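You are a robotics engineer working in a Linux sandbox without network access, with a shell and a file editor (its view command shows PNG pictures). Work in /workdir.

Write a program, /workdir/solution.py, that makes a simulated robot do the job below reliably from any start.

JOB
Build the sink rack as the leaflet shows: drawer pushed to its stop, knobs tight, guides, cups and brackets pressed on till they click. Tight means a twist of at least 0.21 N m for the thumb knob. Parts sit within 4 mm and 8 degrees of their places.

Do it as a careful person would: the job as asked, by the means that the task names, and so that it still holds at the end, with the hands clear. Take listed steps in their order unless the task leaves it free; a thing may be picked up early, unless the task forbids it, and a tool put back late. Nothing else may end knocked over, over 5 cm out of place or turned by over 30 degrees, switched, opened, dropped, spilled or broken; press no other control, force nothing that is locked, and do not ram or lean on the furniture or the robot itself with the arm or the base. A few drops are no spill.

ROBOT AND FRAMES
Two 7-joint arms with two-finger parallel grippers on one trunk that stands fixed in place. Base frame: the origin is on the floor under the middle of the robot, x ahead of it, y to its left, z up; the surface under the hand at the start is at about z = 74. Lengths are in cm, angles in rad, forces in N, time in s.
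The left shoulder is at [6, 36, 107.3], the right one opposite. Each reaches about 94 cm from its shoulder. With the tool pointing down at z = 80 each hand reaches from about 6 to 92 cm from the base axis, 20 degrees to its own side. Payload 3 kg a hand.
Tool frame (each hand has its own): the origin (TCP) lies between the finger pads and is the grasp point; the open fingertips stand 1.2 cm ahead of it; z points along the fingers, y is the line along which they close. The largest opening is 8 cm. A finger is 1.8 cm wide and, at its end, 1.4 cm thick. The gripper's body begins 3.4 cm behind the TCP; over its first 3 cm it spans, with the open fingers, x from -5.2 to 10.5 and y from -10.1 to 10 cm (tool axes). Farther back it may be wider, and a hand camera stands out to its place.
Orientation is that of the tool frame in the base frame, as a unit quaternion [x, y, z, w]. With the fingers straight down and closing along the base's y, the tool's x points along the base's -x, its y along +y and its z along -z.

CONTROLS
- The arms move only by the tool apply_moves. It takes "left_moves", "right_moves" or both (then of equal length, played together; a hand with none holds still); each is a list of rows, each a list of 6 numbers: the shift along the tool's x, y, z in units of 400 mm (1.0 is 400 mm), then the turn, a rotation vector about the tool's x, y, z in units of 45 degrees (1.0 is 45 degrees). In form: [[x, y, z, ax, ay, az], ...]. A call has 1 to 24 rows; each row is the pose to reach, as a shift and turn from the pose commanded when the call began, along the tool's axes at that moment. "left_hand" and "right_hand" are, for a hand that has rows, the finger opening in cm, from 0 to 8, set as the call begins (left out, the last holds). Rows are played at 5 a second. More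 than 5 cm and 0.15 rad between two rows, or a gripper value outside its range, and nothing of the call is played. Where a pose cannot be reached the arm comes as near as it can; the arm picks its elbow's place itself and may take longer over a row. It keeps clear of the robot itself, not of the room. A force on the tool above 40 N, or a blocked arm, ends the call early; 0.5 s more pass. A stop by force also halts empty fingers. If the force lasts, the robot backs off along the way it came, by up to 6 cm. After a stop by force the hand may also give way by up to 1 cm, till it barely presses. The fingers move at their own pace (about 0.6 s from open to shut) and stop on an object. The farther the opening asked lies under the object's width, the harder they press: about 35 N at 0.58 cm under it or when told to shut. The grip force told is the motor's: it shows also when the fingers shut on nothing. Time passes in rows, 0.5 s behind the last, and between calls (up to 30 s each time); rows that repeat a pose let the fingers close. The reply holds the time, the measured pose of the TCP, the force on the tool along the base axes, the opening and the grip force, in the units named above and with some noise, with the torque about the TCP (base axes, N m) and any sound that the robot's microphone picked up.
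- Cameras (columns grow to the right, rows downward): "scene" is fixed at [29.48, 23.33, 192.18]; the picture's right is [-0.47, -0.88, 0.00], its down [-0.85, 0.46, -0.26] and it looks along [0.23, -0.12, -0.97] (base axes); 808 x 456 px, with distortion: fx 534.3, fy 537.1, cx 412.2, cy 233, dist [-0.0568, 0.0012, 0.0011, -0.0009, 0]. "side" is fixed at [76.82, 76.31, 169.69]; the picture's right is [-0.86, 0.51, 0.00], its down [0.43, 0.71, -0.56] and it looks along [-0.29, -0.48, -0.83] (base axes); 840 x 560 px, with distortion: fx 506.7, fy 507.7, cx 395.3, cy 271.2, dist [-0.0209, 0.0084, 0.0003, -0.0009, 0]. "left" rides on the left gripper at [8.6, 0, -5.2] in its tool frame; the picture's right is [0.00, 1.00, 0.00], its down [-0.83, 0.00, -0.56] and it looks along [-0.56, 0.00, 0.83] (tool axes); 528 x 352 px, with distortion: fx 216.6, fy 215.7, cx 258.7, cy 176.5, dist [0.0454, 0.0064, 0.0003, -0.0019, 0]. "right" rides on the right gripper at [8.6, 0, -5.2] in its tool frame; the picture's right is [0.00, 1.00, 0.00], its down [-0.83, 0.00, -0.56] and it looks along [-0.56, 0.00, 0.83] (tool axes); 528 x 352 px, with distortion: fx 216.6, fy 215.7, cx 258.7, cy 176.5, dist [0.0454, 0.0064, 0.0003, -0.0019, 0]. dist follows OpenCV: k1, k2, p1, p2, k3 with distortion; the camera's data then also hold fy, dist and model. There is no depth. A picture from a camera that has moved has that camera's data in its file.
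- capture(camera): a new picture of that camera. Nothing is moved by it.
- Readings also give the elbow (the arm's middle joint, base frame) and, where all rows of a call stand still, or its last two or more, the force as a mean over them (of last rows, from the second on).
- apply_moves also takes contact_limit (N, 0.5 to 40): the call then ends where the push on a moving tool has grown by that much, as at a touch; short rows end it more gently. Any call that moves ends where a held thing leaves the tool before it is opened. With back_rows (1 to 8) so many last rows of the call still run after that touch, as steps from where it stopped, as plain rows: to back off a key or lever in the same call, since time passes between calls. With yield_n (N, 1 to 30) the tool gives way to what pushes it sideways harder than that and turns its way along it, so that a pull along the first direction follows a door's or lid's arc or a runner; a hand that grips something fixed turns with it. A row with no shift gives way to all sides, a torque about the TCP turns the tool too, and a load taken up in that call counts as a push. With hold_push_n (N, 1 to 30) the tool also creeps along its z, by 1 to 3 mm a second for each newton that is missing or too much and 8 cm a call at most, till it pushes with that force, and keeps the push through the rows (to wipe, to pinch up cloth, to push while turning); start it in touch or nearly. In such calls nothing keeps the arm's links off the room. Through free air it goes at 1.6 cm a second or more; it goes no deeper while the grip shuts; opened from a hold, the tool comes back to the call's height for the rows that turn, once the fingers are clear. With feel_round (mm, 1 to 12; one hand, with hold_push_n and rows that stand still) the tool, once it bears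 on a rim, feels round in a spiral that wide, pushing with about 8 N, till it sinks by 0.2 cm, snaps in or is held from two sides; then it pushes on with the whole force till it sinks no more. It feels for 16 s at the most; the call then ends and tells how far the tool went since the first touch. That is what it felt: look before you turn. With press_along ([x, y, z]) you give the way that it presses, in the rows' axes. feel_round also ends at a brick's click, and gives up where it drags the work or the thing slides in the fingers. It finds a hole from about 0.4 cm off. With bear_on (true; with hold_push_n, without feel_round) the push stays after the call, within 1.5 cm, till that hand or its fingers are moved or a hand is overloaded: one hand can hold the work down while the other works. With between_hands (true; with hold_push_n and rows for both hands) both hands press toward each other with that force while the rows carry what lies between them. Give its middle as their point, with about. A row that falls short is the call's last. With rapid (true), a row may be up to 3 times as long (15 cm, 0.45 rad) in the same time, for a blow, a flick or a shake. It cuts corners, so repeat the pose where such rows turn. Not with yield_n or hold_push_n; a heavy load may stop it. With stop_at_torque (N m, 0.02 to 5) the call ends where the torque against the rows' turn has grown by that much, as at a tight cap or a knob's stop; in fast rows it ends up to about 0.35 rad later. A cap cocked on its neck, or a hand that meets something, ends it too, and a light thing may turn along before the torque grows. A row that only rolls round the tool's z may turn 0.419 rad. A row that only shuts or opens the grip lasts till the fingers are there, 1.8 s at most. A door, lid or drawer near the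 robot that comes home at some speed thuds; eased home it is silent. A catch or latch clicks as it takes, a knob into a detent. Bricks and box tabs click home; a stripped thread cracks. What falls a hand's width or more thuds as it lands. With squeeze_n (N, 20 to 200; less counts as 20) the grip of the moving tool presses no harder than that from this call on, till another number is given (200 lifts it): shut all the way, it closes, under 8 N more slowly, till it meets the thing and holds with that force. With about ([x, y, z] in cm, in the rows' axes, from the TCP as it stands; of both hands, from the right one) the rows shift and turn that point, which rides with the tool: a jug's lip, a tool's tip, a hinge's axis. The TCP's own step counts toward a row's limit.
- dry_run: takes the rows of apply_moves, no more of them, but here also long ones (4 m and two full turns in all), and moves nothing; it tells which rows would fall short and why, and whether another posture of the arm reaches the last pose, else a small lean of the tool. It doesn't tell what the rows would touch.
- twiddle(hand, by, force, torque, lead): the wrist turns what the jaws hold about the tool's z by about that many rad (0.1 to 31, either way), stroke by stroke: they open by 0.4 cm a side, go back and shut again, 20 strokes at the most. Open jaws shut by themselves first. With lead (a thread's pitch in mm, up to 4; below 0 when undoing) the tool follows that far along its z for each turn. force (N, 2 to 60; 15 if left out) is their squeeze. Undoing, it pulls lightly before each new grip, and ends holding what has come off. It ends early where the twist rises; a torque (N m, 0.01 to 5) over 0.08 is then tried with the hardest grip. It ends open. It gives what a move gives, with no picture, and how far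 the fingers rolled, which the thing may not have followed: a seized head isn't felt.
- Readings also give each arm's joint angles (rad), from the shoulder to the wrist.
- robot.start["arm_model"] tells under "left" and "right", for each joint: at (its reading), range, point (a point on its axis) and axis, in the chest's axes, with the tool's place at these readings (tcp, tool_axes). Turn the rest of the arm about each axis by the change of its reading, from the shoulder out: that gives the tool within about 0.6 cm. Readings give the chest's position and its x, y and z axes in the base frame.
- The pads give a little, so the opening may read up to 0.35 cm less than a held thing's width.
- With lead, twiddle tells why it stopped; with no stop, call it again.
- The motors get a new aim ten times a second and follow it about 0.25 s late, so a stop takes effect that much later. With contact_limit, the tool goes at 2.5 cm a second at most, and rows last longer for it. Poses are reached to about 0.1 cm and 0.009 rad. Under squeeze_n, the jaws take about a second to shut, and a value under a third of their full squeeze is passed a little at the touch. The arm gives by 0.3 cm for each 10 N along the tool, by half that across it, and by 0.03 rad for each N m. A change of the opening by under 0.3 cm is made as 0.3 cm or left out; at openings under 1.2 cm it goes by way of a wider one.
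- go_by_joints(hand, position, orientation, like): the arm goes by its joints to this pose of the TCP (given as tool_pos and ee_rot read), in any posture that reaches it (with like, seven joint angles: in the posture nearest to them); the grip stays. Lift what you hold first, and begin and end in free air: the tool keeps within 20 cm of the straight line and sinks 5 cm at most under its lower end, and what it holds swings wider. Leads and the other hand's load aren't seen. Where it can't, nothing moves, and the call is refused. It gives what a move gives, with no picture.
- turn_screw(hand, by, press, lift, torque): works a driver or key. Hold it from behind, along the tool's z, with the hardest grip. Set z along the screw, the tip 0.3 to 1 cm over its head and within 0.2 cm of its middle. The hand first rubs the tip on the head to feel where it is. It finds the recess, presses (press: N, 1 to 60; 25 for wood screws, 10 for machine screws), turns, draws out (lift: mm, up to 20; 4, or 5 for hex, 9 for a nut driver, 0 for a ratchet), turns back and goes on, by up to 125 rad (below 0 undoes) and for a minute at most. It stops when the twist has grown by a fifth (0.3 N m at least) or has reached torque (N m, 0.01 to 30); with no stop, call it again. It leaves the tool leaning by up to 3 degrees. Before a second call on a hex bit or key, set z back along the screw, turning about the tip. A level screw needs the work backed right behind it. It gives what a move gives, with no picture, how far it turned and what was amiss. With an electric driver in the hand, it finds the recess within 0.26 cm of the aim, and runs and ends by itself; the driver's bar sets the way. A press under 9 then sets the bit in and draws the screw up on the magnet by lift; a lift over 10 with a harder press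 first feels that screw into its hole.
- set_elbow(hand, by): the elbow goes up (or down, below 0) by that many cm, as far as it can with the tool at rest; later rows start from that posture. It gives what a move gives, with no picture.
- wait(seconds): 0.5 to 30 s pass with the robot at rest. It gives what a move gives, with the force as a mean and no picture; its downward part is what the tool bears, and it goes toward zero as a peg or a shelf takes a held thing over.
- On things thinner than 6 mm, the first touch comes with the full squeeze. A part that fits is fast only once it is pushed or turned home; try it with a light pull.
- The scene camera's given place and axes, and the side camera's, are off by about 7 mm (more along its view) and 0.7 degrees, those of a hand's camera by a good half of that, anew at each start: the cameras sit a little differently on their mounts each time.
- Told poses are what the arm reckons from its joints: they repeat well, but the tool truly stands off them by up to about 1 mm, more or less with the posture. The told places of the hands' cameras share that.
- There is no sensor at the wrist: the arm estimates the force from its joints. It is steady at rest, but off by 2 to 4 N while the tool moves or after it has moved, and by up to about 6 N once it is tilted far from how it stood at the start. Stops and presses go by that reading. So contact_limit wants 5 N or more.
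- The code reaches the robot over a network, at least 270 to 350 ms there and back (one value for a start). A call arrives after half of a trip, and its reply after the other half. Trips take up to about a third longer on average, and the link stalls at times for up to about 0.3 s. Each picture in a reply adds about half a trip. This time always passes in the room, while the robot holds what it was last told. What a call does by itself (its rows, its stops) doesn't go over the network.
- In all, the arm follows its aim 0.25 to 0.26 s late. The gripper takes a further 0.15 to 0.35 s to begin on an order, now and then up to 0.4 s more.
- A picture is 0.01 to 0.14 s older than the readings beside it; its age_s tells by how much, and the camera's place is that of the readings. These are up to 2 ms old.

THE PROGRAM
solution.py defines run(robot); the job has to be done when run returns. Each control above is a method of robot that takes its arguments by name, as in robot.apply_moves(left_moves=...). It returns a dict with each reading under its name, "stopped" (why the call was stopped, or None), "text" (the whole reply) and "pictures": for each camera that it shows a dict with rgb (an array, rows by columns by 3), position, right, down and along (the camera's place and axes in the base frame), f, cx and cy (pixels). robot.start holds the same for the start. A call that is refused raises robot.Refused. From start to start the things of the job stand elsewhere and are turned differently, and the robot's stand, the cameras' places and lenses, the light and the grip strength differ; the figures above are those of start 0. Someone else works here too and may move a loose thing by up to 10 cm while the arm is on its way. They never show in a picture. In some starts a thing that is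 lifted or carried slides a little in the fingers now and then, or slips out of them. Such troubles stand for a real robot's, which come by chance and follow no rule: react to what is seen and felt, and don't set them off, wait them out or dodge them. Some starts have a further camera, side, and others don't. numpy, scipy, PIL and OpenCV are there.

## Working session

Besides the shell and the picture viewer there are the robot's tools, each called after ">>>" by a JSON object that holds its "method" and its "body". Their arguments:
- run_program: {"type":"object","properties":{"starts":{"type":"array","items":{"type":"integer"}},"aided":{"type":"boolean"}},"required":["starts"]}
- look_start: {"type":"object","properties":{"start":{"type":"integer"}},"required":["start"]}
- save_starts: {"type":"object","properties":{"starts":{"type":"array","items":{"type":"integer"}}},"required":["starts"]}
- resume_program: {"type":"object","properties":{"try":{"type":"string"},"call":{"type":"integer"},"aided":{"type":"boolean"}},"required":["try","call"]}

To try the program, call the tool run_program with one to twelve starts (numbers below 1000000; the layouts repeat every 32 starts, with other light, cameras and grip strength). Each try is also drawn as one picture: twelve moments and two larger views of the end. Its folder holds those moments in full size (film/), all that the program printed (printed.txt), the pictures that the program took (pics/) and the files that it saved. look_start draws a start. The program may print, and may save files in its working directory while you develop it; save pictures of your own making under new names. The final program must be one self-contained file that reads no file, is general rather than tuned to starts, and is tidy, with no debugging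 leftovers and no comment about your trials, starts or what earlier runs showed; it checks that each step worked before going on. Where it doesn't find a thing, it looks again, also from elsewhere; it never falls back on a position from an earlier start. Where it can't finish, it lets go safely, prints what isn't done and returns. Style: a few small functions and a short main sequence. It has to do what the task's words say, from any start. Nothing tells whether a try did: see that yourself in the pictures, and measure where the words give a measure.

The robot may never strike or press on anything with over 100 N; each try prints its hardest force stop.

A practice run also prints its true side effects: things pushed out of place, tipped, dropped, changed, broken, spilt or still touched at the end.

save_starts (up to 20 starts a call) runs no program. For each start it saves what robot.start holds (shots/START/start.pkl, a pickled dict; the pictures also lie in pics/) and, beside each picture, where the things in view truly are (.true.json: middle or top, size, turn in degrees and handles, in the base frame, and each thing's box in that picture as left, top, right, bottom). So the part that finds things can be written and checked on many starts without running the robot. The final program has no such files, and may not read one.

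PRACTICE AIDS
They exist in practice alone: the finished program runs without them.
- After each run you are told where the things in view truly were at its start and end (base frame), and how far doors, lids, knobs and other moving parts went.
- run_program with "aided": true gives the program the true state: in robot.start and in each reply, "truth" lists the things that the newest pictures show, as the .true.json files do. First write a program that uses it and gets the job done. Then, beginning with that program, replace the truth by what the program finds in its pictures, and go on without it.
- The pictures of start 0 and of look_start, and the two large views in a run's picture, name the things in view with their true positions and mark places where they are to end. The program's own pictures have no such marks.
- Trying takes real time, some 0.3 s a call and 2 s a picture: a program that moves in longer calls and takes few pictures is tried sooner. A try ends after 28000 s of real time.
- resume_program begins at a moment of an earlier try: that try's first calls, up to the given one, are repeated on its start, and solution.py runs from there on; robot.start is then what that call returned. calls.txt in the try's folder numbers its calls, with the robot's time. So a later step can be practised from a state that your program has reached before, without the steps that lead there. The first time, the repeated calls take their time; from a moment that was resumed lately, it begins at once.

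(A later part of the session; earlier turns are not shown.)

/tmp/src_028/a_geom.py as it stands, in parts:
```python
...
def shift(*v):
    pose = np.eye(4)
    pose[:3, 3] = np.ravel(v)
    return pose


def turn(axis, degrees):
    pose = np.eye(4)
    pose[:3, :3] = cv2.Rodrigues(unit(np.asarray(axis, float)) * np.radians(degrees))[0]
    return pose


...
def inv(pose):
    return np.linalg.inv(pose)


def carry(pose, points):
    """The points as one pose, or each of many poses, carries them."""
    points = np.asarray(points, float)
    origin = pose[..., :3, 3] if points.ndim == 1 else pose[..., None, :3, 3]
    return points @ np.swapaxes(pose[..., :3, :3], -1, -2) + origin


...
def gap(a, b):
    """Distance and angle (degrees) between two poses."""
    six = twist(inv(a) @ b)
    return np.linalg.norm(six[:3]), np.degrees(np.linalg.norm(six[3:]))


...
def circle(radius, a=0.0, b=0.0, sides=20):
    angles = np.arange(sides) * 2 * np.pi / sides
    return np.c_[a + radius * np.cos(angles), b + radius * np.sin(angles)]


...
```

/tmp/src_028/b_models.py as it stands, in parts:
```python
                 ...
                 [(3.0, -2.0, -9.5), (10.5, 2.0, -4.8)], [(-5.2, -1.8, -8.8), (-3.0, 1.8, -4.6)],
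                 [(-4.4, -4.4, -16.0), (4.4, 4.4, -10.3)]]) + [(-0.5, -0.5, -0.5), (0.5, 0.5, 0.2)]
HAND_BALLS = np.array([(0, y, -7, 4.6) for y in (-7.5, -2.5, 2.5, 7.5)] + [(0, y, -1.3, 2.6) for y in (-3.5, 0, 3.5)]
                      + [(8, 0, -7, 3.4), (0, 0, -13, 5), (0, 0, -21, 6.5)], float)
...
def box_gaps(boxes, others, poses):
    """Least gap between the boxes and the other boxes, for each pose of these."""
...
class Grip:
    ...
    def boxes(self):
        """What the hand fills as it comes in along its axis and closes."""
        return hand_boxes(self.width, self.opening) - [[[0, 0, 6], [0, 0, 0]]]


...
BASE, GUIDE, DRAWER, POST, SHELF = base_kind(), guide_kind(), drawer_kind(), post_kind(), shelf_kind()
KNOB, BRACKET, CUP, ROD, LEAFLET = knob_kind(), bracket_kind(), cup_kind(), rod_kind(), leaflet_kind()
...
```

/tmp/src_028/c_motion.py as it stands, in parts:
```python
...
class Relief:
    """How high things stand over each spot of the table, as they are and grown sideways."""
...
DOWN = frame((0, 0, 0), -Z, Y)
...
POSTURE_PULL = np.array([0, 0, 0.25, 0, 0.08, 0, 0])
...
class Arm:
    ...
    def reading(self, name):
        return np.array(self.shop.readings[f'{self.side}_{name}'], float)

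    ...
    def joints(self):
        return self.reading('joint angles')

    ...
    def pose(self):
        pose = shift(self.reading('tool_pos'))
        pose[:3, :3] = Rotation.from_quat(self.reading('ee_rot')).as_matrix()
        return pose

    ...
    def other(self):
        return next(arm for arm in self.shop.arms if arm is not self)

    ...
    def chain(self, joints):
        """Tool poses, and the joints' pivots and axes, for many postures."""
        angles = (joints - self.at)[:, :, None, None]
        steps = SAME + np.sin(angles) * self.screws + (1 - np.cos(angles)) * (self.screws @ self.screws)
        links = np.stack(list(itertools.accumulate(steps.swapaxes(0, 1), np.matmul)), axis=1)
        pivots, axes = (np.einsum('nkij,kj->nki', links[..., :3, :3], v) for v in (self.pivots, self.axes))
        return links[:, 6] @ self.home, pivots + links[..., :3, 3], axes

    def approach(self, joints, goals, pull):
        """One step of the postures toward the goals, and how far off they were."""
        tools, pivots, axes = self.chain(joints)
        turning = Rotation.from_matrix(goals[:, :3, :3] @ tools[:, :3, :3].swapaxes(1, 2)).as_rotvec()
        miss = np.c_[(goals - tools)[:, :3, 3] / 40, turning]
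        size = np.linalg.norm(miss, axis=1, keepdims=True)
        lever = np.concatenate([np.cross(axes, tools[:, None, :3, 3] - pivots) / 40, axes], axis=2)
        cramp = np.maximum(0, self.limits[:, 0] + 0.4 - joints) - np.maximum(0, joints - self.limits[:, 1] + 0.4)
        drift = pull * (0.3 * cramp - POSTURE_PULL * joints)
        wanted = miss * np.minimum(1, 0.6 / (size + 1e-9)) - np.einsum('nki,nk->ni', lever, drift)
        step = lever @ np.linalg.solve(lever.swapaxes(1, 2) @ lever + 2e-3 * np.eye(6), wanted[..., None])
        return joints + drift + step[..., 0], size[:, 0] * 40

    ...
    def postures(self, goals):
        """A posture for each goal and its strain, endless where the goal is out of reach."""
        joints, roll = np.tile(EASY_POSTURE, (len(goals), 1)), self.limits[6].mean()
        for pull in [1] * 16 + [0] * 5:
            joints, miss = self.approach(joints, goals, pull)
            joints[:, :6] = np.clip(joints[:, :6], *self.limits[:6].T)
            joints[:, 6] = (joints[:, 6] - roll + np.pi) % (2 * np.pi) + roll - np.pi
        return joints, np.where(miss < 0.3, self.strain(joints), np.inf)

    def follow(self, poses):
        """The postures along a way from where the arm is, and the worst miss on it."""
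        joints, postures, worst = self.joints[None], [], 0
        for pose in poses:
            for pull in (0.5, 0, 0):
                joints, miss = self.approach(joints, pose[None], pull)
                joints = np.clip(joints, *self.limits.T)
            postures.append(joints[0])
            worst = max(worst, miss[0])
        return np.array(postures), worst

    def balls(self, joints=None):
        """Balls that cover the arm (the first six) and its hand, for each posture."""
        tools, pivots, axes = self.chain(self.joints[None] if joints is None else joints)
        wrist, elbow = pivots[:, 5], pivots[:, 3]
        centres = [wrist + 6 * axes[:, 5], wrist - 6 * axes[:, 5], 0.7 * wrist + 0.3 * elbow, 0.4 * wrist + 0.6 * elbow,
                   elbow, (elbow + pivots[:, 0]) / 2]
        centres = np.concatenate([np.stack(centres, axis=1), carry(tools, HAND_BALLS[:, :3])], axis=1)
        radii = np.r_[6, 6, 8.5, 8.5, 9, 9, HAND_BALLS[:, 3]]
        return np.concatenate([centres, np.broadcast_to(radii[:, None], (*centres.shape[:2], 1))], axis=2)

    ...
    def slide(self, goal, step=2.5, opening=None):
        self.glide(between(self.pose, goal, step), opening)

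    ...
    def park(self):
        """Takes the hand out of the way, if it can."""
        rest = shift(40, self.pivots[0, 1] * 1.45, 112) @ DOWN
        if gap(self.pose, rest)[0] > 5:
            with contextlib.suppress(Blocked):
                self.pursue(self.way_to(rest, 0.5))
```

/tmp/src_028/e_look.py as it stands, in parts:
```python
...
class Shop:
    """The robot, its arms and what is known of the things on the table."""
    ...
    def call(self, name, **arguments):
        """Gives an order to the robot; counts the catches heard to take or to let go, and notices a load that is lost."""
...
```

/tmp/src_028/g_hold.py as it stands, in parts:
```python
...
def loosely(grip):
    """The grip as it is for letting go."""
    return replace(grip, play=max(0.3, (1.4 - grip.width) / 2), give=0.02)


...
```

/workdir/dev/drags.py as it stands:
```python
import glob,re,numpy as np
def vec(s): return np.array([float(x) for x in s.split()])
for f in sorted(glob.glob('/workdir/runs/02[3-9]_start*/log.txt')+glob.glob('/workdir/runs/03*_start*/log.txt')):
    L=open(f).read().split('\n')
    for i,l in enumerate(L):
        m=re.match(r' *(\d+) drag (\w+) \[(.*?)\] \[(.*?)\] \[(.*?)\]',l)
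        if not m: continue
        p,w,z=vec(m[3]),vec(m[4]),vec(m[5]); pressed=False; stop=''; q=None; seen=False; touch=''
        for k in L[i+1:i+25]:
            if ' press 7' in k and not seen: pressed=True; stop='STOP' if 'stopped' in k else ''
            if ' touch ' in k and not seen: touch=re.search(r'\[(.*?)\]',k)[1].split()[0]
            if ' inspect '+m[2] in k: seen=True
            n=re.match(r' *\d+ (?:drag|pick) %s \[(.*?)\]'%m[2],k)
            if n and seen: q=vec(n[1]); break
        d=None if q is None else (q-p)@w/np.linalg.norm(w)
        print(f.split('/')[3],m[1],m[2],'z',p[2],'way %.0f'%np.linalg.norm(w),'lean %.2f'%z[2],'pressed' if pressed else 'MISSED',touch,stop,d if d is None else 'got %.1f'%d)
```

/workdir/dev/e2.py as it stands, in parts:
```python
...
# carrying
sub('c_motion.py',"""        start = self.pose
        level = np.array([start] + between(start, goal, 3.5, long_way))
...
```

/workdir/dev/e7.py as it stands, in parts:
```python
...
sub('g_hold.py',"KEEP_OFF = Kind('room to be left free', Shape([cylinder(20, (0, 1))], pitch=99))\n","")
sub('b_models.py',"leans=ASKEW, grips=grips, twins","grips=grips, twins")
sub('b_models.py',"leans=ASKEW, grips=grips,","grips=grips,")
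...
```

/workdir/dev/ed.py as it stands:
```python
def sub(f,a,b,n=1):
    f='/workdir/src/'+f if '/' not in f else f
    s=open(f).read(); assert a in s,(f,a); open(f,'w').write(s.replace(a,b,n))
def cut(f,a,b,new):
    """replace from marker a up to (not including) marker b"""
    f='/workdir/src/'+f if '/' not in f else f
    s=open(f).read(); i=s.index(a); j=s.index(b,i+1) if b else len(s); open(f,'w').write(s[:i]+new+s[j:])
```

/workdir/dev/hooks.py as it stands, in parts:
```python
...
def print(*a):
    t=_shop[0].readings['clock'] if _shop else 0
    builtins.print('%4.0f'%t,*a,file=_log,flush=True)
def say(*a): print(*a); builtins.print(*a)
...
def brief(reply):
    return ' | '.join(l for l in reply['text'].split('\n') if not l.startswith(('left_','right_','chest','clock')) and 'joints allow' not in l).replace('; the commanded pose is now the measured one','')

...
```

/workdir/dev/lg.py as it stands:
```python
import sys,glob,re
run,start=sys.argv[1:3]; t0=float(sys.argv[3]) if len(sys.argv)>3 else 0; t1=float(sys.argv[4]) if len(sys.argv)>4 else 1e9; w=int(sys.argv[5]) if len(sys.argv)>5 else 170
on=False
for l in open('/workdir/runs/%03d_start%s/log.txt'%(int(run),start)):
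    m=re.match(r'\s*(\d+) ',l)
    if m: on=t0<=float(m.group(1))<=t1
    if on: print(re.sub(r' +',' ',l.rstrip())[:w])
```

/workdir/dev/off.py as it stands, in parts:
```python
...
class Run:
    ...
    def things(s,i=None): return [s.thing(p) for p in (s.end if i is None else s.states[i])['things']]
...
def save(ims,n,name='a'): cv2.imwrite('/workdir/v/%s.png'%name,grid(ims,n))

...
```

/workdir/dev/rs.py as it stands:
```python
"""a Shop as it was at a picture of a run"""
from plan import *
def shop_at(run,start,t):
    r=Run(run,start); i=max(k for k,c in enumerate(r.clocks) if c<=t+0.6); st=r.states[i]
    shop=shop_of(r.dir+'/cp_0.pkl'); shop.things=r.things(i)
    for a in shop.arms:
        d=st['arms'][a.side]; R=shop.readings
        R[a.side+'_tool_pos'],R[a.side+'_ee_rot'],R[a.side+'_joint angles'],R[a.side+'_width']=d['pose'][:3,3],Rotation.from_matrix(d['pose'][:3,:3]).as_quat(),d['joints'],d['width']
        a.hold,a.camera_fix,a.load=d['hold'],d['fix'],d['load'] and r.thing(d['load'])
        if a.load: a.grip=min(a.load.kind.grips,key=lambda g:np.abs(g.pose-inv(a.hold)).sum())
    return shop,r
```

```bash
cd /workdir/dev; python lg.py 28 77 2800 2910 170 | grep -E "pick|options|clasp|held"; echo; python lg.py 28 84 2500 2710 170 | grep -E "pick|options|clasp"; echo; python lg.py 28 32 2500 2730 170 | grep -E "pick|options|clasp"; cat plan.py | head -30; cat > pc.py <<'E'
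from plan import *
for kind in (BRACKET,KNOB,CUP,GUIDE,POST,ROD):
    fam={g.family:g for g in kind.grips}
    fits=np.array([g.fits for g in kind.grips]); out=[]
    for f,g in fam.items():
        room=box_gaps(loosely(g).boxes(), np.array([o.boxes() for o in kind.grips]), inv(g.pose)@np.array([o.pose for o in kind.grips]))
        out.append('%d(w%.1f):%.2f/%.2f'%(kind.grips.index(g),g.width,room[fits].max(),room.max()))
    print(kind.name,' '.join(out))
E
python pc.py
```

```text
2814 clasp left 1.1 1.05 32.8 [-0.2 -1.1 0.6] 0.04
2817 held left 1 1.05 [0. 0.] [ 0.16 -0.02 0.1 -0.11 1.15 0.47]
2817 options left inf 14.3 47
2840 held left 2 1.05 [0.53 0.45] [ 0.07 -0.05 0.15 0.85 4.9 0.55]
2846 clasp right 4.3 4.25 32.7 [-3.8 -2.1 -2.5] -0.02
2851 held right 2 4.25 [0.62 0.63] [-0.01 0.02 -0.01 -0.29 2.23 -0.84]
2855 options right inf 16.5 74
2869 held right 2 4.25 [0.56 0.56] [ 0.02 -0.01 -0.02 0.62 -0.2 0.31]
2876 clasp left 2 1.91 33.1 [ 2.9 1.5 -1.1] -0.09
2880 held left 2 1.91 [0.63 0.63] [-0.05 -0.04 0.03 -0.34 -0.53 0.01]
2884 options left inf 13.0 47
2891 held left 2 1.91 [0.66 0.66] [ 0.01 -0. 0. 0.1 0.04 -0.02]
2898 clasp right 4.3 4.25 32.6 [-6.1 -3. -4.4] 0.04
2902 held right 2 4.25 [0.59 0.59] [ 0.03 0.02 0.03 -0.1 0.48 -0.24]
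2906 options right inf 16.5 74

2506 clasp right 1.1 1.08 33.0 [-0.5 -1.6 -0.9] -0.05
2509 options right inf 14.4 47
2536 clasp left 4.3 4.25 33.2 [1.6 0.4 1.3] 0.0
2545 options left inf 16.6 74
2560 clasp right 2 1.94 33.2 [-2.5 -0.5 -3.3] 0.04
2568 options right inf 13.1 47
2584 clasp left 4.3 4.25 32.7 [3.7 0.4 0.7] 0.01
2592 options left inf 16.6 74
2614 clasp right 2 1.94 33.1 [-0.4 -0.7 -4. ] 0.03
2623 options right inf 13.1 47
2645 clasp left 4.3 4.25 32.8 [ 4.6 -1.3 -0.8] -0.02
2654 options left inf 16.6 74
2670 clasp right 2 1.94 33.1 [-0.1 -0.8 -4.8] 0.01

2518 pick bracket [ 73.4 -28.7 74.8] right [-0.8 1.8 -1.4] 2 0.7 13.6 0.5 0.7 [ 0.09 -0.04 -1. ]
2531 clasp right 2 1.93 32.6 [-0.3 1.2 -1.1] -0.02
2534 options right inf 13.1 47
2553 clasp left 4.3 4.24 32.8 [-2.3 -4.2 -3.3] -0.05
2562 options left inf 16.6 74
2579 clasp right 2 1.94 33.0 [-0.1 -0.2 -1.1] -0.04
2588 options right inf 13.1 47
2610 clasp left 4.3 4.25 32.8 [-2.4 -3.7 -1.7] -0.03
2620 options left inf 16.6 74
2645 clasp right 2 1.94 32.7 [ 0.3 -0.9 0.5] -0.01
2653 options right inf 13.1 47
2666 clasp left 4.3 4.24 32.9 [-4. -3.4 -0.7] -0.04
2674 options left inf 16.6 74
2688 clasp right 2 1.94 32.9 [-0.3 -1.1 0.5] 0.04
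"""offline planner statistics from cp_0 maps"""
from off import *
import sys,lib
def shop_of(f):
    d=pickle.load(open(f,'rb'))
    class R: start=d['start']
    shop=Shop(R); shop.things=[Thing(globals()[p[0]],p[1].copy(),p[2]) for p in d['things']]; shop.known=True
    shop.table=d['table'] if d['table'].dtype!=np.uint8 else d['table']*20.-10; shop.ground=d['ground'].astype(np.float32)
    return shop
def maps():
    m={}
    for f in sorted(glob.glob('/workdir/runs/*/cp_0.pkl')): m[int(f.split('start')[1].split('/')[0])%32]=f
    return dict(sorted(m.items()))
def play(s,f):
    shop=shop_of(f); out=[]; first=shop_of(f)
    for k,step in enumerate(STEPS):
        place=place_of(shop,step); tg=costs_to_go(shop,step.kind,place)
        if not shop.loose(step.kind): out.append('%d %s MISSING'%(k,step.kind.name)); shop.things.append(Thing(step.kind,place,True)); continue
        c,thing,arm,grip=best_pick(shop,shop.loose(step.kind),tg)
        if not np.isfinite(tg).any(): out.append('%d %s NOPLACE'%(k,step.kind.name))
        elif c>14:
            t0=min(first.all(step.kind),key=lambda t:np.linalg.norm(t.middle-thing.middle)); c0=best_pick(first,[t0],tg)[0]
            out.append('%d %s %s %.0f (at start %.0f)'%(k,step.kind.name,thing.middle.round(1),c,c0))
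        thing.pose=place; thing.fitted=True
    print(s,shop.all(BASE)[0].middle[:2].round(),'; '.join(out),flush=True)
if __name__=='__main__':
    M=maps()
    for s in ([int(a) for a in sys.argv[1:]] or M): play(s,M[s])
bracket 0(w1.1):0.00/0.61 1(w1.1):0.00/0.61 2(w1.1):0.00/0.61 3(w1.1):-0.00/0.61 4(w1.1):0.00/0.68 5(w1.1):-0.00/0.68 6(w1.1):0.00/0.61 7(w1.1):-0.00/0.61 8(w1.1):0.00/0.68 9(w1.1):-0.00/0.68 10(w1.2):0.00/0.46 11(w1.2):0.00/0.46 12(w1.2):0.00/0.20 13(w1.2):-6.10/0.20 14(w1.2):0.64/0.64 15(w1.2):0.64/0.64 16(w1.2):0.64/0.64 17(w1.2):0.64/0.64 18(w1.2):0.64/0.64 19(w1.2):0.64/0.64 20(w1.2):0.64/0.64 21(w1.2):0.64/0.64 22(w1.2):0.64/0.64 23(w1.2):0.64/0.64 24(w1.2):0.10/0.10 25(w1.2):0.00/0.00 26(w1.2):0.00/0.00 27(w1.2):-3.24/-0.00 28(w1.2):0.44/0.44 29(w1.2):-0.68/-0.00 30(w1.1):0.00/0.44 31(w1.1):0.00/0.08 32(w1.1):0.00/0.37 33(w1.1):-0.57/0.37 34(w1.1):0.00/0.55 35(w1.1):-0.72/0.55 36(w1.1):0.00/0.57 37(w1.1):-0.57/0.07 38(w4.3):0.00/1.00 39(w4.3):0.00/1.00 40(w4.3):0.00/1.07 41(w4.3):-0.33/1.07 42(w4.3):0.00/1.07 43(w4.3):-0.02/1.07 44(w4.3):0.01/1.00 45(w4.3):0.11/1.00 46(w4.3):0.00/1.00 47(w4.3):0.15/1.00 48(w2.0):0.00/1.05 49(w2.0):0.00/1.05 50(w2.0):0.00/1.07 51(w2.0):-1.16/1.07 52(w2.0):0.00/0.77 53(w2.0):-1.42/0.77 54(w2.0):0.00/0.63 55(w2.0):-1.43/0.63 56(w1.1):0.00/0.08 57(w1.1):0.00/0.44 58(w1.1):0.00/0.07 59(w1.1):-1.22/0.57 60(w1.1):0.00/0.37 61(w1.1):-1.07/0.37 62(w1.1):0.00/0.55 63(w1.1):-0.96/0.55 64(w4.3):0.00/1.00 65(w4.3):0.00/1.00 66(w4.3):0.11/1.00 67(w4.3):0.01/1.00 68(w4.3):0.15/1.00 69(w4.3):-1.11/1.00 70(w4.3):0.00/1.07 71(w4.3):-0.33/1.07 72(w4.3):0.00/1.07 73(w4.3):-0.03/1.07 74(w2.0):0.00/1.05 75(w2.0):0.00/1.05 76(w2.0):0.00/0.77 77(w2.0):-1.42/0.77 78(w2.0):0.00/0.63 79(w2.0):-1.43/0.63 80(w2.0):0.00/1.07 81(w2.0):-1.16/1.07
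knob 15(w2.8):0.00/0.70 31(w2.8):0.00/0.45 47(w2.8):-0.00/0.35 63(w2.8):-0.00/0.35 79(w2.8):-0.77/0.35 95(w2.8):-0.00/0.35 111(w2.8):0.24/0.35 127(w2.8):-0.00/0.50 143(w2.8):-2.42/0.35 159(w2.8):-0.00/0.53 175(w2.8):-3.49/0.35 191(w1.6):0.00/0.15 207(w1.6):0.20/0.20 223(w1.6):0.07/0.16 239(w1.6):0.41/0.41 255(w1.6):0.70/0.70 271(w3.8):0.00/0.35 287(w3.8):-0.00/0.35 303(w3.8):0.00/0.31 319(w3.8):-1.56/0.31 335(w3.8):0.00/0.31 351(w3.8):-1.56/0.31
cup 0(w1.1):0.00/3.20 1(w1.1):0.00/3.20 2(w1.1):0.00/3.32 3(w1.1):-0.00/3.32 4(w1.1):0.00/3.90 5(w1.1):-0.00/3.90 6(w1.1):0.00/3.32 7(w1.1):-0.00/3.32 8(w1.1):0.00/3.90 9(w1.1):-0.00/3.90 10(w5.6):0.00/2.76 11(w5.6):0.00/2.76 12(w5.6):0.00/3.12 13(w5.6):-7.98/3.12 14(w5.6):0.00/2.76 15(w5.6):-6.10/2.76 16(w5.6):3.87/3.87 17(w5.6):3.87/3.87 18(w5.6):3.87/3.87 19(w5.6):3.87/3.87 20(w5.6):3.87/3.87 21(w5.6):3.87/3.87 22(w4.6):3.20/3.20 23(w4.6):3.20/3.20 24(w4.6):3.32/3.32 25(w4.6):3.32/3.32 26(w4.6):3.32/3.32 27(w4.6):3.32/3.32 28(w5.6):2.40/2.40 29(w5.6):0.00/1.20 30(w5.6):0.37/1.44 31(w5.6):-3.24/0.10 32(w5.6):0.00/0.55 33(w5.6):-3.24/0.33 34(w5.6):2.82/2.82 35(w5.6):0.15/1.01 36(w5.6):3.43/3.43 37(w5.6):2.66/2.66 38(w4.6):2.80/2.80 39(w4.6):2.95/2.95 40(w4.6):2.80/2.80 41(w4.6):2.80/2.80 42(w4.6):2.75/2.75 43(w4.6):2.75/2.75 44(w4.6):0.62/1.06 45(w4.6):2.71/2.71 46(w4.6):0.00/0.96 47(w4.6):2.00/2.00 48(w5.6):0.00/1.37 49(w5.6):0.00/1.37 50(w5.6):0.00/1.27 51(w5.6):1.46/1.46 52(w5.6):0.87/1.23 53(w5.6):2.96/2.96 54(w5.6):0.00/0.10 55(w5.6):-1.65/1.69 56(w4.6):2.95/2.95 57(w4.6):2.80/2.80 58(w4.6):2.71/2.71 59(w4.6):0.62/1.06 60(w4.6):2.00/2.00 61(w4.6):-0.96/0.96 62(w4.6):2.80/2.80 63(w4.6):2.80/2.80 64(w4.6):2.75/2.75 65(w4.6):2.75/2.75
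guide 1(w1.0):0.00/1.20 3(w1.0):-0.00/1.36 5(w1.0):-0.00/0.92 7(w1.0):-0.00/0.85 9(w1.0):-0.00/0.85 11(w1.0):0.00/1.76 13(w1.0):-0.00/1.68 15(w1.0):-0.00/1.28 17(w1.0):0.00/3.21 19(w1.0):0.00/2.08 21(w1.0):-0.00/2.00 23(w1.0):-0.00/0.26 25(w1.0):-0.00/3.14 27(w1.0):-1.97/3.14 29(w1.0):0.00/1.20 31(w2.0):0.00/1.65 33(w2.0):-0.00/1.65 35(w2.0):0.00/1.52 37(w2.0):-4.07/1.52 39(w2.0):0.00/1.32 41(w2.0):-2.58/1.32 43(w2.0):0.00/2.02 45(w2.0):-1.87/1.92 47(w2.0):0.00/1.85 49(w2.0):-0.95/1.85 51(w2.0):0.00/2.75 53(w2.0):-0.00/2.75 55(w2.0):0.00/2.62 57(w2.0):-2.97/2.62 59(w2.0):0.00/2.31 61(w2.0):-1.82/2.31 63(w2.0):0.00/2.62 65(w2.0):-2.97/2.62 67(w2.0):0.00/2.31 69(w2.0):-1.82/2.31 71(w2.0):0.00/1.65 73(w2.0):-0.00/1.65 75(w2.0):0.00/1.92 77(w2.0):-1.87/2.02 79(w2.0):0.00/1.85 81(w2.0):-0.95/1.85 83(w2.0):0.00/1.52 85(w2.0):-4.07/1.52 87(w2.0):0.00/1.32 89(w2.0):-2.58/1.32 91(w1.0):1.05/4.20 93(w1.0):1.13/4.20 95(w1.0):0.92/4.20 97(w1.0):0.75/4.20 99(w1.0):1.68/4.20 101(w1.0):1.68/4.20 103(w7.6):0.00/2.75 105(w7.6):-0.00/2.75 107(w7.6):-0.00/2.75 109(w7.6):0.13/2.75 111(w7.6):-0.00/2.42 113(w7.6):1.76/2.42 115(w7.6):-0.00/2.75 117(w7.6):-3.74/2.75 119(w7.6):-0.00/2.42 121(w7.6):-5.12/2.42
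post 3(w1.6):0.00/6.26 7(w1.6):-0.00/6.36 11(w1.6):-0.00/6.36 15(w1.6):-0.00/6.01 19(w1.6):-0.00/6.01 23(w1.6):3.77/3.77 27(w1.6):4.61/4.61 31(w1.6):6.36/6.36 35(w1.6):6.36/6.36 39(w1.6):1.10/1.55 43(w1.6):2.55/2.55 47(w1.6):2.84/2.84 51(w1.6):3.52/3.52 55(w1.6):3.27/3.27 59(w1.6):3.29/3.29 63(w1.6):0.15/1.08 67(w1.6):1.99/1.99
rod 47(w1.0):0.80/3.48 95(w1.0):1.13/3.39 143(w1.0):1.13/3.39 191(w1.0):3.10/4.80 239(w1.0):3.17/5.26 287(w1.0):3.02/5.79 335(w1.0):3.02/5.79 383(w1.0):3.02/3.02 431(w1.0):2.88/3.10 479(w1.0):4.80/4.80 527(w1.0):5.26/6.42 575(w1.0):5.79/8.43 623(w1.0):5.79/8.23
```

```bash
cd /workdir/dev; cat > links.py <<'E'
from rs import *
import re,ast,sys,bisect
run=int(sys.argv[1])
for start in map(int,sys.argv[2:]):
    shop,r=shop_at(run,start,400); cache={}; out=[]
    for line in open('/workdir/runs/%03d_start%d/trace.txt'%(run,start)):
        w=line.split(); t=float(w[1]); side=w[3]; L=[ast.literal_eval(x) for x in re.findall(r'\[.*?\]',line)]
        if t<300: continue
        i=max(0,bisect.bisect(r.clocks,t)-1)
        if i not in cache:
            th=[x for x in r.things(i) if x.fitted or x.kind is LEAFLET]
            cache={i:(np.vstack([carry(x.pose,x.kind.shape.points) for x in th]),[x.kind.name for x in th for _ in x.kind.shape.points],any(a['load'] for a in r.states[i]['arms'].values()))}
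        P,names,load=cache[i]; arm=[a for a in shop.arms if a.side==side][0]
        b=arm.balls(np.array([L[2]]))[0][[0,1,2,3,4,15]]
        d=np.linalg.norm(P[None]-b[:,None,:3],axis=2)-b[:,3:]
        if d.min()<1.2:
            k,n=np.unravel_index(d.argmin(),d.shape); out.append('  %d t%.0f %s ball%d %s %.1f j3 %.1f tool %s %s'%(int(w[0]),t,side,k,names[n],d.min(),L[2][2],np.round(L[0]),'load'*load))
    print(start,len(out)); print('\n'.join(out[:14]))
E
(python links.py 28 27 29 32 34 73 74 > /tmp/l1.txt &  python links.py 28 75 77 81 82 83 84 > /tmp/l2.txt; wait); cat /tmp/l1.txt /tmp/l2.txt
```

```text
27 3
  585 t1636 left ball0 knob 0.8 j3 0.5 tool [ 64. -15.  92.] load
  586 t1637 left ball0 knob 0.7 j3 0.5 tool [ 64. -15.  92.] load
  593 t1648 left ball0 knob 0.8 j3 0.5 tool [ 64. -15.  92.] load
29 18
  1173 t2981 left ball1 knob 1.0 j3 0.3 tool [69. -1. 78.] 
  1174 t2984 left ball1 knob 0.7 j3 0.3 tool [70.  1. 78.] 
  1185 t3006 left ball1 knob -0.8 j3 0.3 tool [71.  0. 76.] 
  1186 t3007 left ball1 knob -0.9 j3 0.3 tool [71.  0. 76.] 
  1269 t3156 left ball1 knob -0.9 j3 1.0 tool [71.  0. 76.] 
  1270 t3157 left ball1 knob -0.9 j3 1.0 tool [71.  0. 76.] 
  1290 t3202 left ball1 knob -0.9 j3 0.5 tool [71.  0. 76.] 
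  1291 t3203 left ball1 knob -0.8 j3 0.5 tool [71.  0. 76.] 
  1308 t3242 left ball1 knob -0.9 j3 0.9 tool [71.  0. 76.] 
  1309 t3244 left ball1 knob -0.8 j3 0.9 tool [71.  0. 76.] 
  1345 t3316 left ball0 shelf 0.6 j3 1.3 tool [ 71. -11. 102.] load
  1346 t3317 left ball0 shelf 0.5 j3 1.3 tool [ 71. -11. 102.] load
  1353 t3326 left ball0 shelf 0.5 j3 1.3 tool [ 71. -11. 102.] load
  1354 t3328 left ball0 shelf 0.4 j3 1.3 tool [ 71.  -8. 101.] load
32 29
  525 t1141 left ball0 shelf 0.3 j3 0.5 tool [ 71. -15.  86.] load
  526 t1142 left ball0 shelf 0.3 j3 0.5 tool [ 71. -15.  86.] load
  533 t1152 left ball0 shelf 0.2 j3 0.5 tool [ 71. -15.  86.] load
  534 t1154 left ball0 shelf 1.1 j3 0.6 tool [ 71. -13.  88.] load
  547 t1175 left ball0 shelf 0.3 j3 0.5 tool [ 72. -12.  96.] load
  548 t1178 left ball0 shelf 0.1 j3 0.5 tool [ 71. -15.  95.] load
  549 t1180 left ball0 shelf 0.3 j3 0.5 tool [ 71. -15.  95.] load
  751 t2082 left ball0 knob -0.3 j3 1.0 tool [ 67. -15.  91.] load
  753 t2086 left ball0 knob -0.3 j3 1.0 tool [ 67. -15.  91.] load
  760 t2096 left ball0 knob -0.3 j3 1.0 tool [ 67. -15.  91.] load
  815 t2370 left ball0 knob -0.2 j3 1.2 tool [ 62. -13.  92.] load
  816 t2372 left ball0 knob -2.4 j3 1.1 tool [ 61. -15.  91.] load
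  817 t2374 left ball0 knob -2.3 j3 1.1 tool [ 61. -15.  91.] load
  909 t2546 left ball0 shelf 0.5 j3 1.3 tool [73. -5. 95.] load
34 0

73 2
  1054 t2965 left ball0 knob 1.1 j3 0.7 tool [ 55. -25.  76.] 
  1055 t2967 left ball0 knob 1.1 j3 0.7 tool [ 55. -25.  76.] 
74 4
  494 t1071 left ball0 shelf -4.6 j3 1.0 tool [ 67. -18.  93.] load
  495 t1072 left ball0 shelf -2.9 j3 1.0 tool [ 66. -15.  94.] load
  496 t1074 left ball0 shelf 0.4 j3 1.1 tool [ 65. -12.  96.] load
  1028 t2854 left ball0 knob 0.3 j3 1.0 tool [ 58. -16.  89.] load
75 0

77 9
  931 t2721 right ball5 knob 1.2 j3 0.9 tool [ 63.  15. 102.] load
  1098 t3029 left ball1 knob -0.1 j3 -1.1 tool [61. 36. 79.] 
  1099 t3031 left ball1 knob -0.6 j3 -1.0 tool [61. 36. 77.] 
  1100 t3032 left ball1 knob -0.9 j3 -1.0 tool [61. 36. 77.] 
  1101 t3033 left ball1 knob -0.8 j3 -1.0 tool [61. 36. 77.] 
  1119 t3075 left ball1 knob 0.8 j3 -0.8 tool [61. 36. 79.] 
  1120 t3076 left ball1 knob 0.9 j3 -0.8 tool [61. 36. 79.] 
  1121 t3077 left ball1 knob 0.8 j3 -0.8 tool [61. 36. 79.] 
  1122 t3079 left ball1 knob 0.8 j3 -0.8 tool [61. 36. 79.] 
81 1
  560 t1215 left ball5 shelf -1.5 j3 0.1 tool [ 65. -12.  94.] load
82 0

83 4
  976 t2656 left ball0 knob 0.7 j3 0.9 tool [ 59. -23.  92.] load
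  977 t2657 left ball0 knob 0.6 j3 0.9 tool [ 59. -22.  92.] load
  978 t2659 left ball0 knob 0.8 j3 0.9 tool [ 59. -22.  92.] load
  985 t2669 left ball0 knob 0.7 j3 0.9 tool [ 59. -22.  92.] load
84 7
  817 t2388 left ball0 knob 0.8 j3 2.5 tool [ 64. -26.  99.] load
  818 t2389 left ball0 knob 0.8 j3 2.5 tool [ 64. -26.  99.] load
  825 t2399 left ball0 knob 0.8 j3 2.5 tool [ 64. -26.  99.] load
  826 t2400 left ball0 knob -0.3 j3 2.5 tool [ 65. -23.  99.] load
  827 t2402 left ball0 knob 0.2 j3 2.5 tool [ 66. -19.  99.] load
  830 t2404 left ball5 knob 0.9 j3 2.4 tool [ 67. -16. 100.] load
  910 t2564 left ball0 knob 0.9 j3 0.2 tool [ 61. -23.  96.] load
```

```bash
cd /workdir/dev; cat > wr.py <<'E'
from rs import *
import json,pickle
from PIL import Image
st=pickle.load(open('/workdir/shots/0/start.pkl','rb'))
class R: start=st
shop=Shop(R); ims=[]
for cam in ('side','scene'):
    p=st['pictures'][cam]; im=cv2.resize(p['rgb'],None,fx=1.5,fy=1.5)
    for arm in shop.arms:
        for k,b in enumerate(arm.balls()[0]):
            if k not in (0,1,2,3,15): continue
            d=b[:3]-np.array(p['position']); z=d@p['along']; u=(p['cx']+p['f']*(d@p['right'])/z)*1.5; v=(p['cy']+p['f']*(d@p['down'])/z)*1.5
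            cv2.circle(im,(int(u),int(v)),int(1.5*p['f']*b[3]/z),(255,0,0) if k==1 else (0,255,0) if k==0 else (0,0,255),1)
    ims.append(im[:,:1200])
Image.fromarray(np.vstack(ims)).save('/workdir/v/a.png')
for a in shop.arms: print(a.axes.round(2).tolist(), a.limits.tolist())
E
python wr.py
```

```text
[[0.0, 0.0, -1.0], [0.02, 1.0, 0.0], [0.21, -0.0, -0.98], [0.04, 1.0, 0.0], [-0.84, 0.03, 0.54], [0.04, 1.0, 0.0], [0.0, -0.0, 1.0]] [[-2.86234, 2.86234], [-1.72788, 1.72788], [-2.86234, 2.86234], [0.5, 3.03687], [-2.86234, 2.86234], [-0.1, 3.0], [-3.64774, 2.07694]]
[[0.0, 0.0, 1.0], [-0.4, 0.92, 0.0], [0.37, 0.16, 0.91], [-0.48, 0.88, 0.04], [0.81, 0.46, -0.36], [-0.5, 0.87, 0.0], [0.0, 0.0, -1.0]] [[-2.86234, 2.86234], [-1.72788, 1.72788], [-2.86234, 2.86234], [0.5, 3.03687], [-2.86234, 2.86234], [-0.1, 3.0], [-3.64774, 2.07694]]
```

View /workdir/v/a.png

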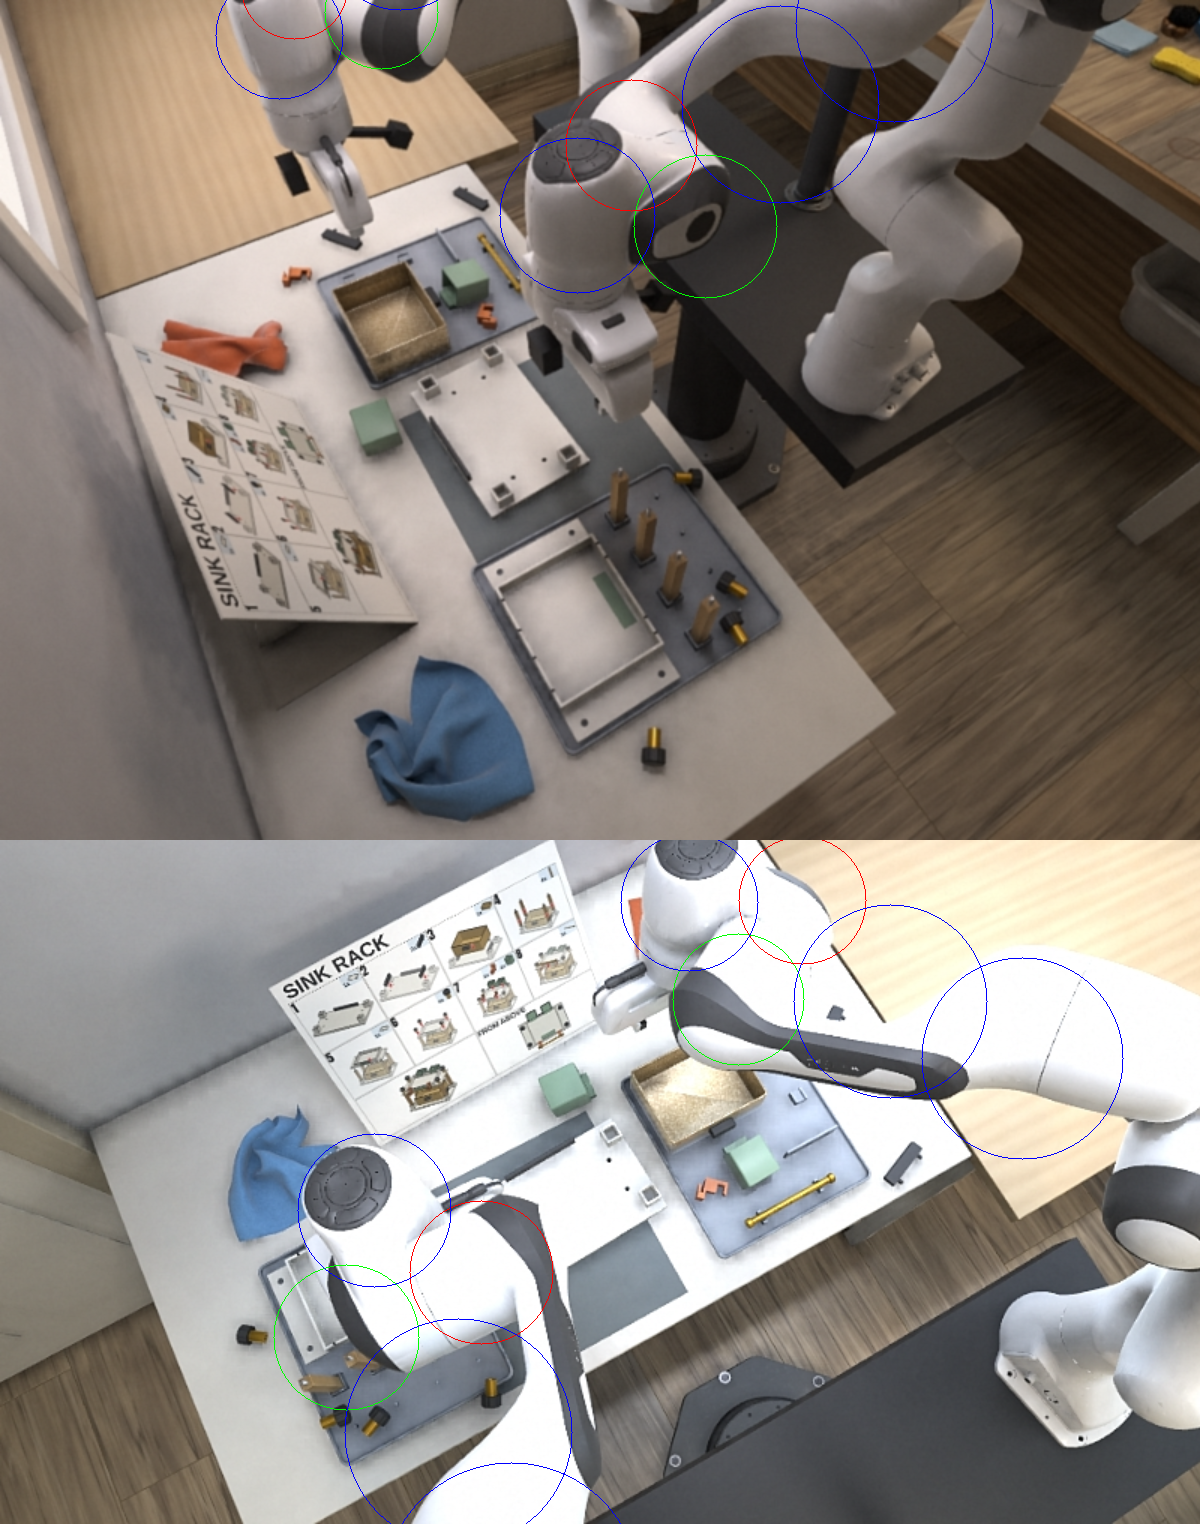

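```bash
cd /workdir; cat dev/build.py; cat dev/m_try.py; cat > dev/m_elbow.py <<'E'
def run(robot):
    shop=Shop(robot); shop.table=np.full(Relief.SIZE,20.)
    for arm in shop.arms[::-1]:
        arm.other.park()
        s=np.sign(arm.pivots[0,1])
        for spot,lean,rolls in (((66,s*5,100),0,(0,100)),((55,s*36,100),25,(100,-60)),((72,s*10,98),-25,(-60,40)),((60,s*20,98),0,(40,60))):
            for roll in rolls:
                arm.slide(shift(spot)@turn(X,lean)@DOWN@turn(Z,roll),4)
            goal=arm.pose; t=shop.readings['clock']
            say(arm.side,'before',arm.joints.round(2),arm.reading('elbow'),'easy',arm.postures(goal[None])[0].round(2))
            try:
                r=shop.call('set_elbow',hand=arm.side,by=20)
                say('  after',arm.joints.round(2),arm.reading('elbow'),np.round(gap(goal,arm.pose),2),round(shop.readings['clock']-t,1),r['stopped'],brief(r))
            except Blocked as e: say(e)
            try:
                r=shop.call('set_elbow',hand=arm.side,by=20)
                say('  again',arm.joints.round(2),round(shop.readings['clock']-t,1),r['stopped'],brief(r))
            except Blocked as e: say(e)
E
python dev/build.py dev/hooks.py dev/m_elbow.py
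```

```text
import glob,sys
parts=[open(f).read() for f in sorted(glob.glob('/workdir/src/[a-z]_*.py'))]
for f in sys.argv[1:]: parts.append('\n\n'+open(f).read())
open('/workdir/solution.py','w').write(''.join(parts))
compile(''.join(parts),'s','exec'); print(''.join(parts).count('\n'),'lines')
def force_shift(shop):
    with allowing_trouble():
        ways=[w for w in free_ways(shop,shop.base,[t for t in shop.things if not t.fitted]) if 3.5<np.linalg.norm(w)<6.5 and stands_well(shop.imagined(shop.things,w),KNOB)]
        if ways: shift_rack(shop,SHELF,ways[START*7%len(ways)])
def run(robot):
    import resource
    shop,name=restore(robot); t=time.process_time(); failed=[]
    try:
        if name is None: persist(shop,take_stock); name='0'
        for k in range(int(name),17):
            checkpoint(shop,k)
            if FORCE.get(START)==k: force_shift(shop)
            try: ok=persist(shop,attempt,STEPS[k])
            except Exception: ok=False; say(traceback.format_exc()[-700:])
            if not ok:
                failed.append(k)
                if k<8 or len(failed)>1: break
            if shop.readings['clock']>LIMIT: failed.append('time'); break
        checkpoint(shop,k+1); say('secure',secure(shop),shop.clicks,shop.pops)
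        stand_clear(shop)
    except Exception: say(traceback.format_exc())
    snapshot(shop); say('failed',failed,'cpu',round(time.process_time()-t),'MB',resource.getrusage(0).ru_maxrss//1000)
LIMIT=4400
FORCE={}
2637 lines
```

>>> {"method": "run_program", "body": {"starts": [0]}}

```text
start 0: the program ran to its end; ended at 74 s after 34 calls; force stops 0; side effects: none; picture: runs/029_start0/film.png
truly, at the start (base frame, cm): rack base middle [57.7, 16.5, 75.9], turned -87.0 degrees; rack drawer middle [62.7, -9.0, 77.4], turned -90.0 degrees; rack post middle [50.3, 57.6, 81.4], turned -90.0 degrees; rack post middle [50.3, 51.2, 81.4], turned -90.0 degrees; rack post middle [50.3, 44.8, 81.4], turned -90.0 degrees; rack post middle [50.3, 38.4, 81.4], turned -90.0 degrees; rack shelf middle [62.3, 48.0, 76.0], turned -90.0 degrees; rag rod middle [42.2, -13.0, 75.7], turned -90.0 degrees; drawer guide middle [63.2, -34.2, 74.5], turned 34.0 degrees; drawer guide middle [38.5, -31.9, 74.5], turned 21.0 degrees; thumb knob middle [62.3, 65.5, 75.4], turned 144.0 degrees; thumb knob middle [46.0, 59.4, 75.9], turned -95.0 degrees; thumb knob middle [42.9, 54.7, 75.8], turned -156.0 degrees; thumb knob middle [38.7, 38.6, 75.8], turned 159.0 degrees; brush cup middle [73.3, 8.1, 76.4], turned -6.0 degrees; rail bracket middle [49.1, -3.5, 75.2], turned -130.0 degrees
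truly, at the end (base frame, cm): rack base middle [57.7, 16.5, 75.9], turned -87.0 degrees; rack drawer middle [62.7, -9.0, 77.4], turned -90.0 degrees; rack post middle [50.3, 57.6, 81.4], turned -90.0 degrees; rack post middle [50.3, 51.2, 81.4], turned -90.0 degrees; rack post middle [50.3, 44.8, 81.4], turned -90.0 degrees; rack post middle [50.3, 38.4, 81.4], turned -90.0 degrees; rack shelf middle [62.3, 48.0, 76.0], turned -90.0 degrees; rag rod middle [42.2, -13.0, 75.7], turned -90.0 degrees; drawer guide middle [63.2, -34.2, 74.5], turned 34.0 degrees; drawer guide middle [38.5, -31.9, 74.5], turned 21.0 degrees; thumb knob middle [62.3, 65.5, 75.4], turned 144.0 degrees; thumb knob middle [46.0, 59.4, 75.9], turned -95.0 degrees; thumb knob middle [42.9, 54.7, 75.8], turned -156.0 degrees; thumb knob middle [38.7, 38.6, 75.8], turned 159.0 degrees; brush cup middle [73.3, 8.1, 76.4], turned -6.0 degrees; rail bracket middle [49.1, -3.5, 75.2], turned -130.0 degrees
an: row 1
right before [ 0.98  0.9  -0.81  1.22  0.19  1.39  1.  ] [ 26.6  -15.8  122.59] easy [[ 0.52  0.74 -0.06  1.21 -0.35  1.41  1.26]]
  after [ 0.67  0.75 -0.29  1.22 -0.21  1.39  1.19] [ 28.9  -20.91 125.01] [0.07 0.19] 1.7 None right hand out of reach, approached as far as the arm can: row 1
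  again [ 0.67  0.75 -0.29  1.22 -0.2   1.38  1.19] 2.9 None right hand out of reach, approached as far as the arm can: row 1
right before [ 0.55  0.16 -0.27  2.12  0.06  0.87  1.29] [ 18.09 -31.18 137.29] easy [[ 0.28  0.15  0.01  2.12 -0.    0.87  1.33]]
  after [ 0.55  0.16 -0.27  2.13  0.06  0.87  1.29] [ 18.01 -31.22 137.3 ] [0.11 0.16] 1.2 None right hand out of reach, approached as far as the arm can: row 1
  again [ 0.55  0.16 -0.27  2.13  0.06  0.87  1.29] 2.3 None right hand out of reach, approached as far as the arm can: row 1
left before [ 0.06  0.5   0.5   1.63 -0.26  1.08 -1.12] [ 27.11  30.78 131.58] easy [[ 0.44  0.45  0.05  1.63 -0.02  1.06 -1.26]]
  after [ 0.28  0.46  0.23  1.63 -0.11  1.06 -1.21] [ 25.8   28.31 132.1 ] [0.04 0.16] 1.5 None left hand out of reach, approached as far as the arm can: row 1
  again [ 0.28  0.46  0.23  1.63 -0.11  1.06 -1.21] 2.7 None left hand out of reach, approached as far as the arm can: row 1
left before [ 0.05 -0.04  0.08  2.33 -0.52  0.99  1.49] [ 12.79  35.   139.2 ] easy [[ 0.12 -0.04  0.01  2.33 -0.53  0.99  1.5 ]]
  after [ 0.05 -0.04  0.08  2.33 -0.52  0.99  1.49] [ 12.79  35.   139.2 ] [0.01 0.23] 1.2 None left hand out of reach, approached as far as the arm can: row 1
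  again [ 0.05 -0.04  0.08  2.33 -0.52  0.99  1.49] 2.3 None left hand out of reach, approached as far as the arm can: row 1
left before [-0.18  0.6   0.58  1.64  0.14  0.85 -0.49] [ 29.9   35.81 129.59] easy [[ 0.2   0.53  0.12  1.63  0.46  0.91 -0.67]]
  after [-0.05  0.56  0.42  1.64  0.26  0.87 -0.56] [ 29.29  33.88 130.11] [0.04 0.34] 1.3 None left hand out of reach, approached as far as the arm can: row 1
  again [-0.05  0.56  0.42  1.64  0.26  0.87 -0.56] 2.5 None left hand out of reach, approached as far as the arm can: row 1
left before [-0.02  0.16  0.32  2.12 -0.07  0.87 -0.71] [ 18.9  33.7 137.2] easy [[ 0.26  0.15  0.03  2.12 -0.01  0.87 -0.75]]
  after [-0.02  0.16  0.32  2.12 -0.07  0.87 -0.71] [ 18.9  33.7 137.2] [0.01 0.19] 1.3 None left hand out of reach, approached as far as the arm can: row 1
  again [-0.02  0.16  0.32  2.12 -0.07  0.87 -0.71] 2.4 None left hand out of reach, approached as far as the arm can: row 1
```

```bash
cd /workdir; cp -r src /tmp/src_028b
cd dev; cat ed.py; python - <<'E'
from ed import *
sub('b_models.py',"[(-4.4, -4.4, -16.0), (4.4, 4.4, -10.3)]]","[(-4.4, -4.4, -26.0), (4.4, 4.4, -10.3)]]")
sub('c_motion.py','''    def approach(self, joints, goals, pull):
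        """One step of the postures toward the goals, and how far off they were."""''','''    def approach(self, joints, goals, ease, untwist=0):
        """One step of the postures toward the goals, and how far off they were. On the way the joints `ease` off from the
        ends of their travel, and the arm may `untwist`."""''')
sub('c_motion.py',"drift = pull * (0.3 * cramp - POSTURE_PULL * joints)","drift = 0.3 * ease * cramp - straighten * POSTURE_PULL * joints")
sub('c_motion.py',"goals, ease, untwist=0)","goals, ease, straighten=0)")
sub('c_motion.py',"the arm may `untwist`","the arm may `straighten`")
sub('c_motion.py',"joints, miss = self.approach(joints, goals, pull)","joints, miss = self.approach(joints, goals, pull, pull)")
sub('c_motion.py','''            for pull in (0.5, 0, 0):
                joints, miss = self.approach(joints, pose[None], pull)''','''            for ease in (0.5, 0, 0):
                joints, miss = self.approach(joints, pose[None], ease)''')
cut('c_motion.py','''        """Balls that cover the arm (the first six)''','''        return np.concatenate([centres, np.broadcast_to''','''        """Balls that cover the arm (the first six) and its hand, for each posture. The forearm bulges on its inner side."""
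        tools, pivots, axes = self.chain(self.joints[None] if joints is None else joints)
        wrist, elbow, inward = pivots[:, 5], pivots[:, 3], -np.sign(self.pivots[0, 1]) * axes[:, 5]
        centres = [wrist - 1.5 * inward, wrist + 7.5 * inward, 0.72 * wrist + 0.28 * elbow + 6 * inward,
                   0.4 * wrist + 0.6 * elbow + 1.5 * inward, elbow, (elbow + pivots[:, 0]) / 2]
        centres = np.concatenate([np.stack(centres, axis=1), carry(tools, HAND_BALLS[:, :3])], axis=1)
        radii = np.r_[6.3, 6.3, 7.5, 8.5, 9, 9, HAND_BALLS[:, 3]]
''')
E
sed -n '/def balls/,/def boxes/p' ../src/c_motion.py
```

```text
def sub(f,a,b,n=1):
    f='/workdir/src/'+f if '/' not in f else f
    s=open(f).read(); assert a in s,(f,a); open(f,'w').write(s.replace(a,b,n))
def cut(f,a,b,new):
    """replace from marker a up to (not including) marker b"""
    f='/workdir/src/'+f if '/' not in f else f
    s=open(f).read(); i=s.index(a); j=s.index(b,i+1) if b else len(s); open(f,'w').write(s[:i]+new+s[j:])
    def balls(self, joints=None):
        """Balls that cover the arm (the first six) and its hand, for each posture. The forearm bulges on its inner side."""
        tools, pivots, axes = self.chain(self.joints[None] if joints is None else joints)
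        wrist, elbow, inward = pivots[:, 5], pivots[:, 3], -np.sign(self.pivots[0, 1]) * axes[:, 5]
        centres = [wrist - 1.5 * inward, wrist + 7.5 * inward, 0.72 * wrist + 0.28 * elbow + 6 * inward,
                   0.4 * wrist + 0.6 * elbow + 1.5 * inward, elbow, (elbow + pivots[:, 0]) / 2]
        centres = np.concatenate([np.stack(centres, axis=1), carry(tools, HAND_BALLS[:, :3])], axis=1)
        radii = np.r_[6.3, 6.3, 7.5, 8.5, 9, 9, HAND_BALLS[:, 3]]
        return np.concatenate([centres, np.broadcast_to(radii[:, None], (*centres.shape[:2], 1))], axis=2)

    def boxes(self):
```

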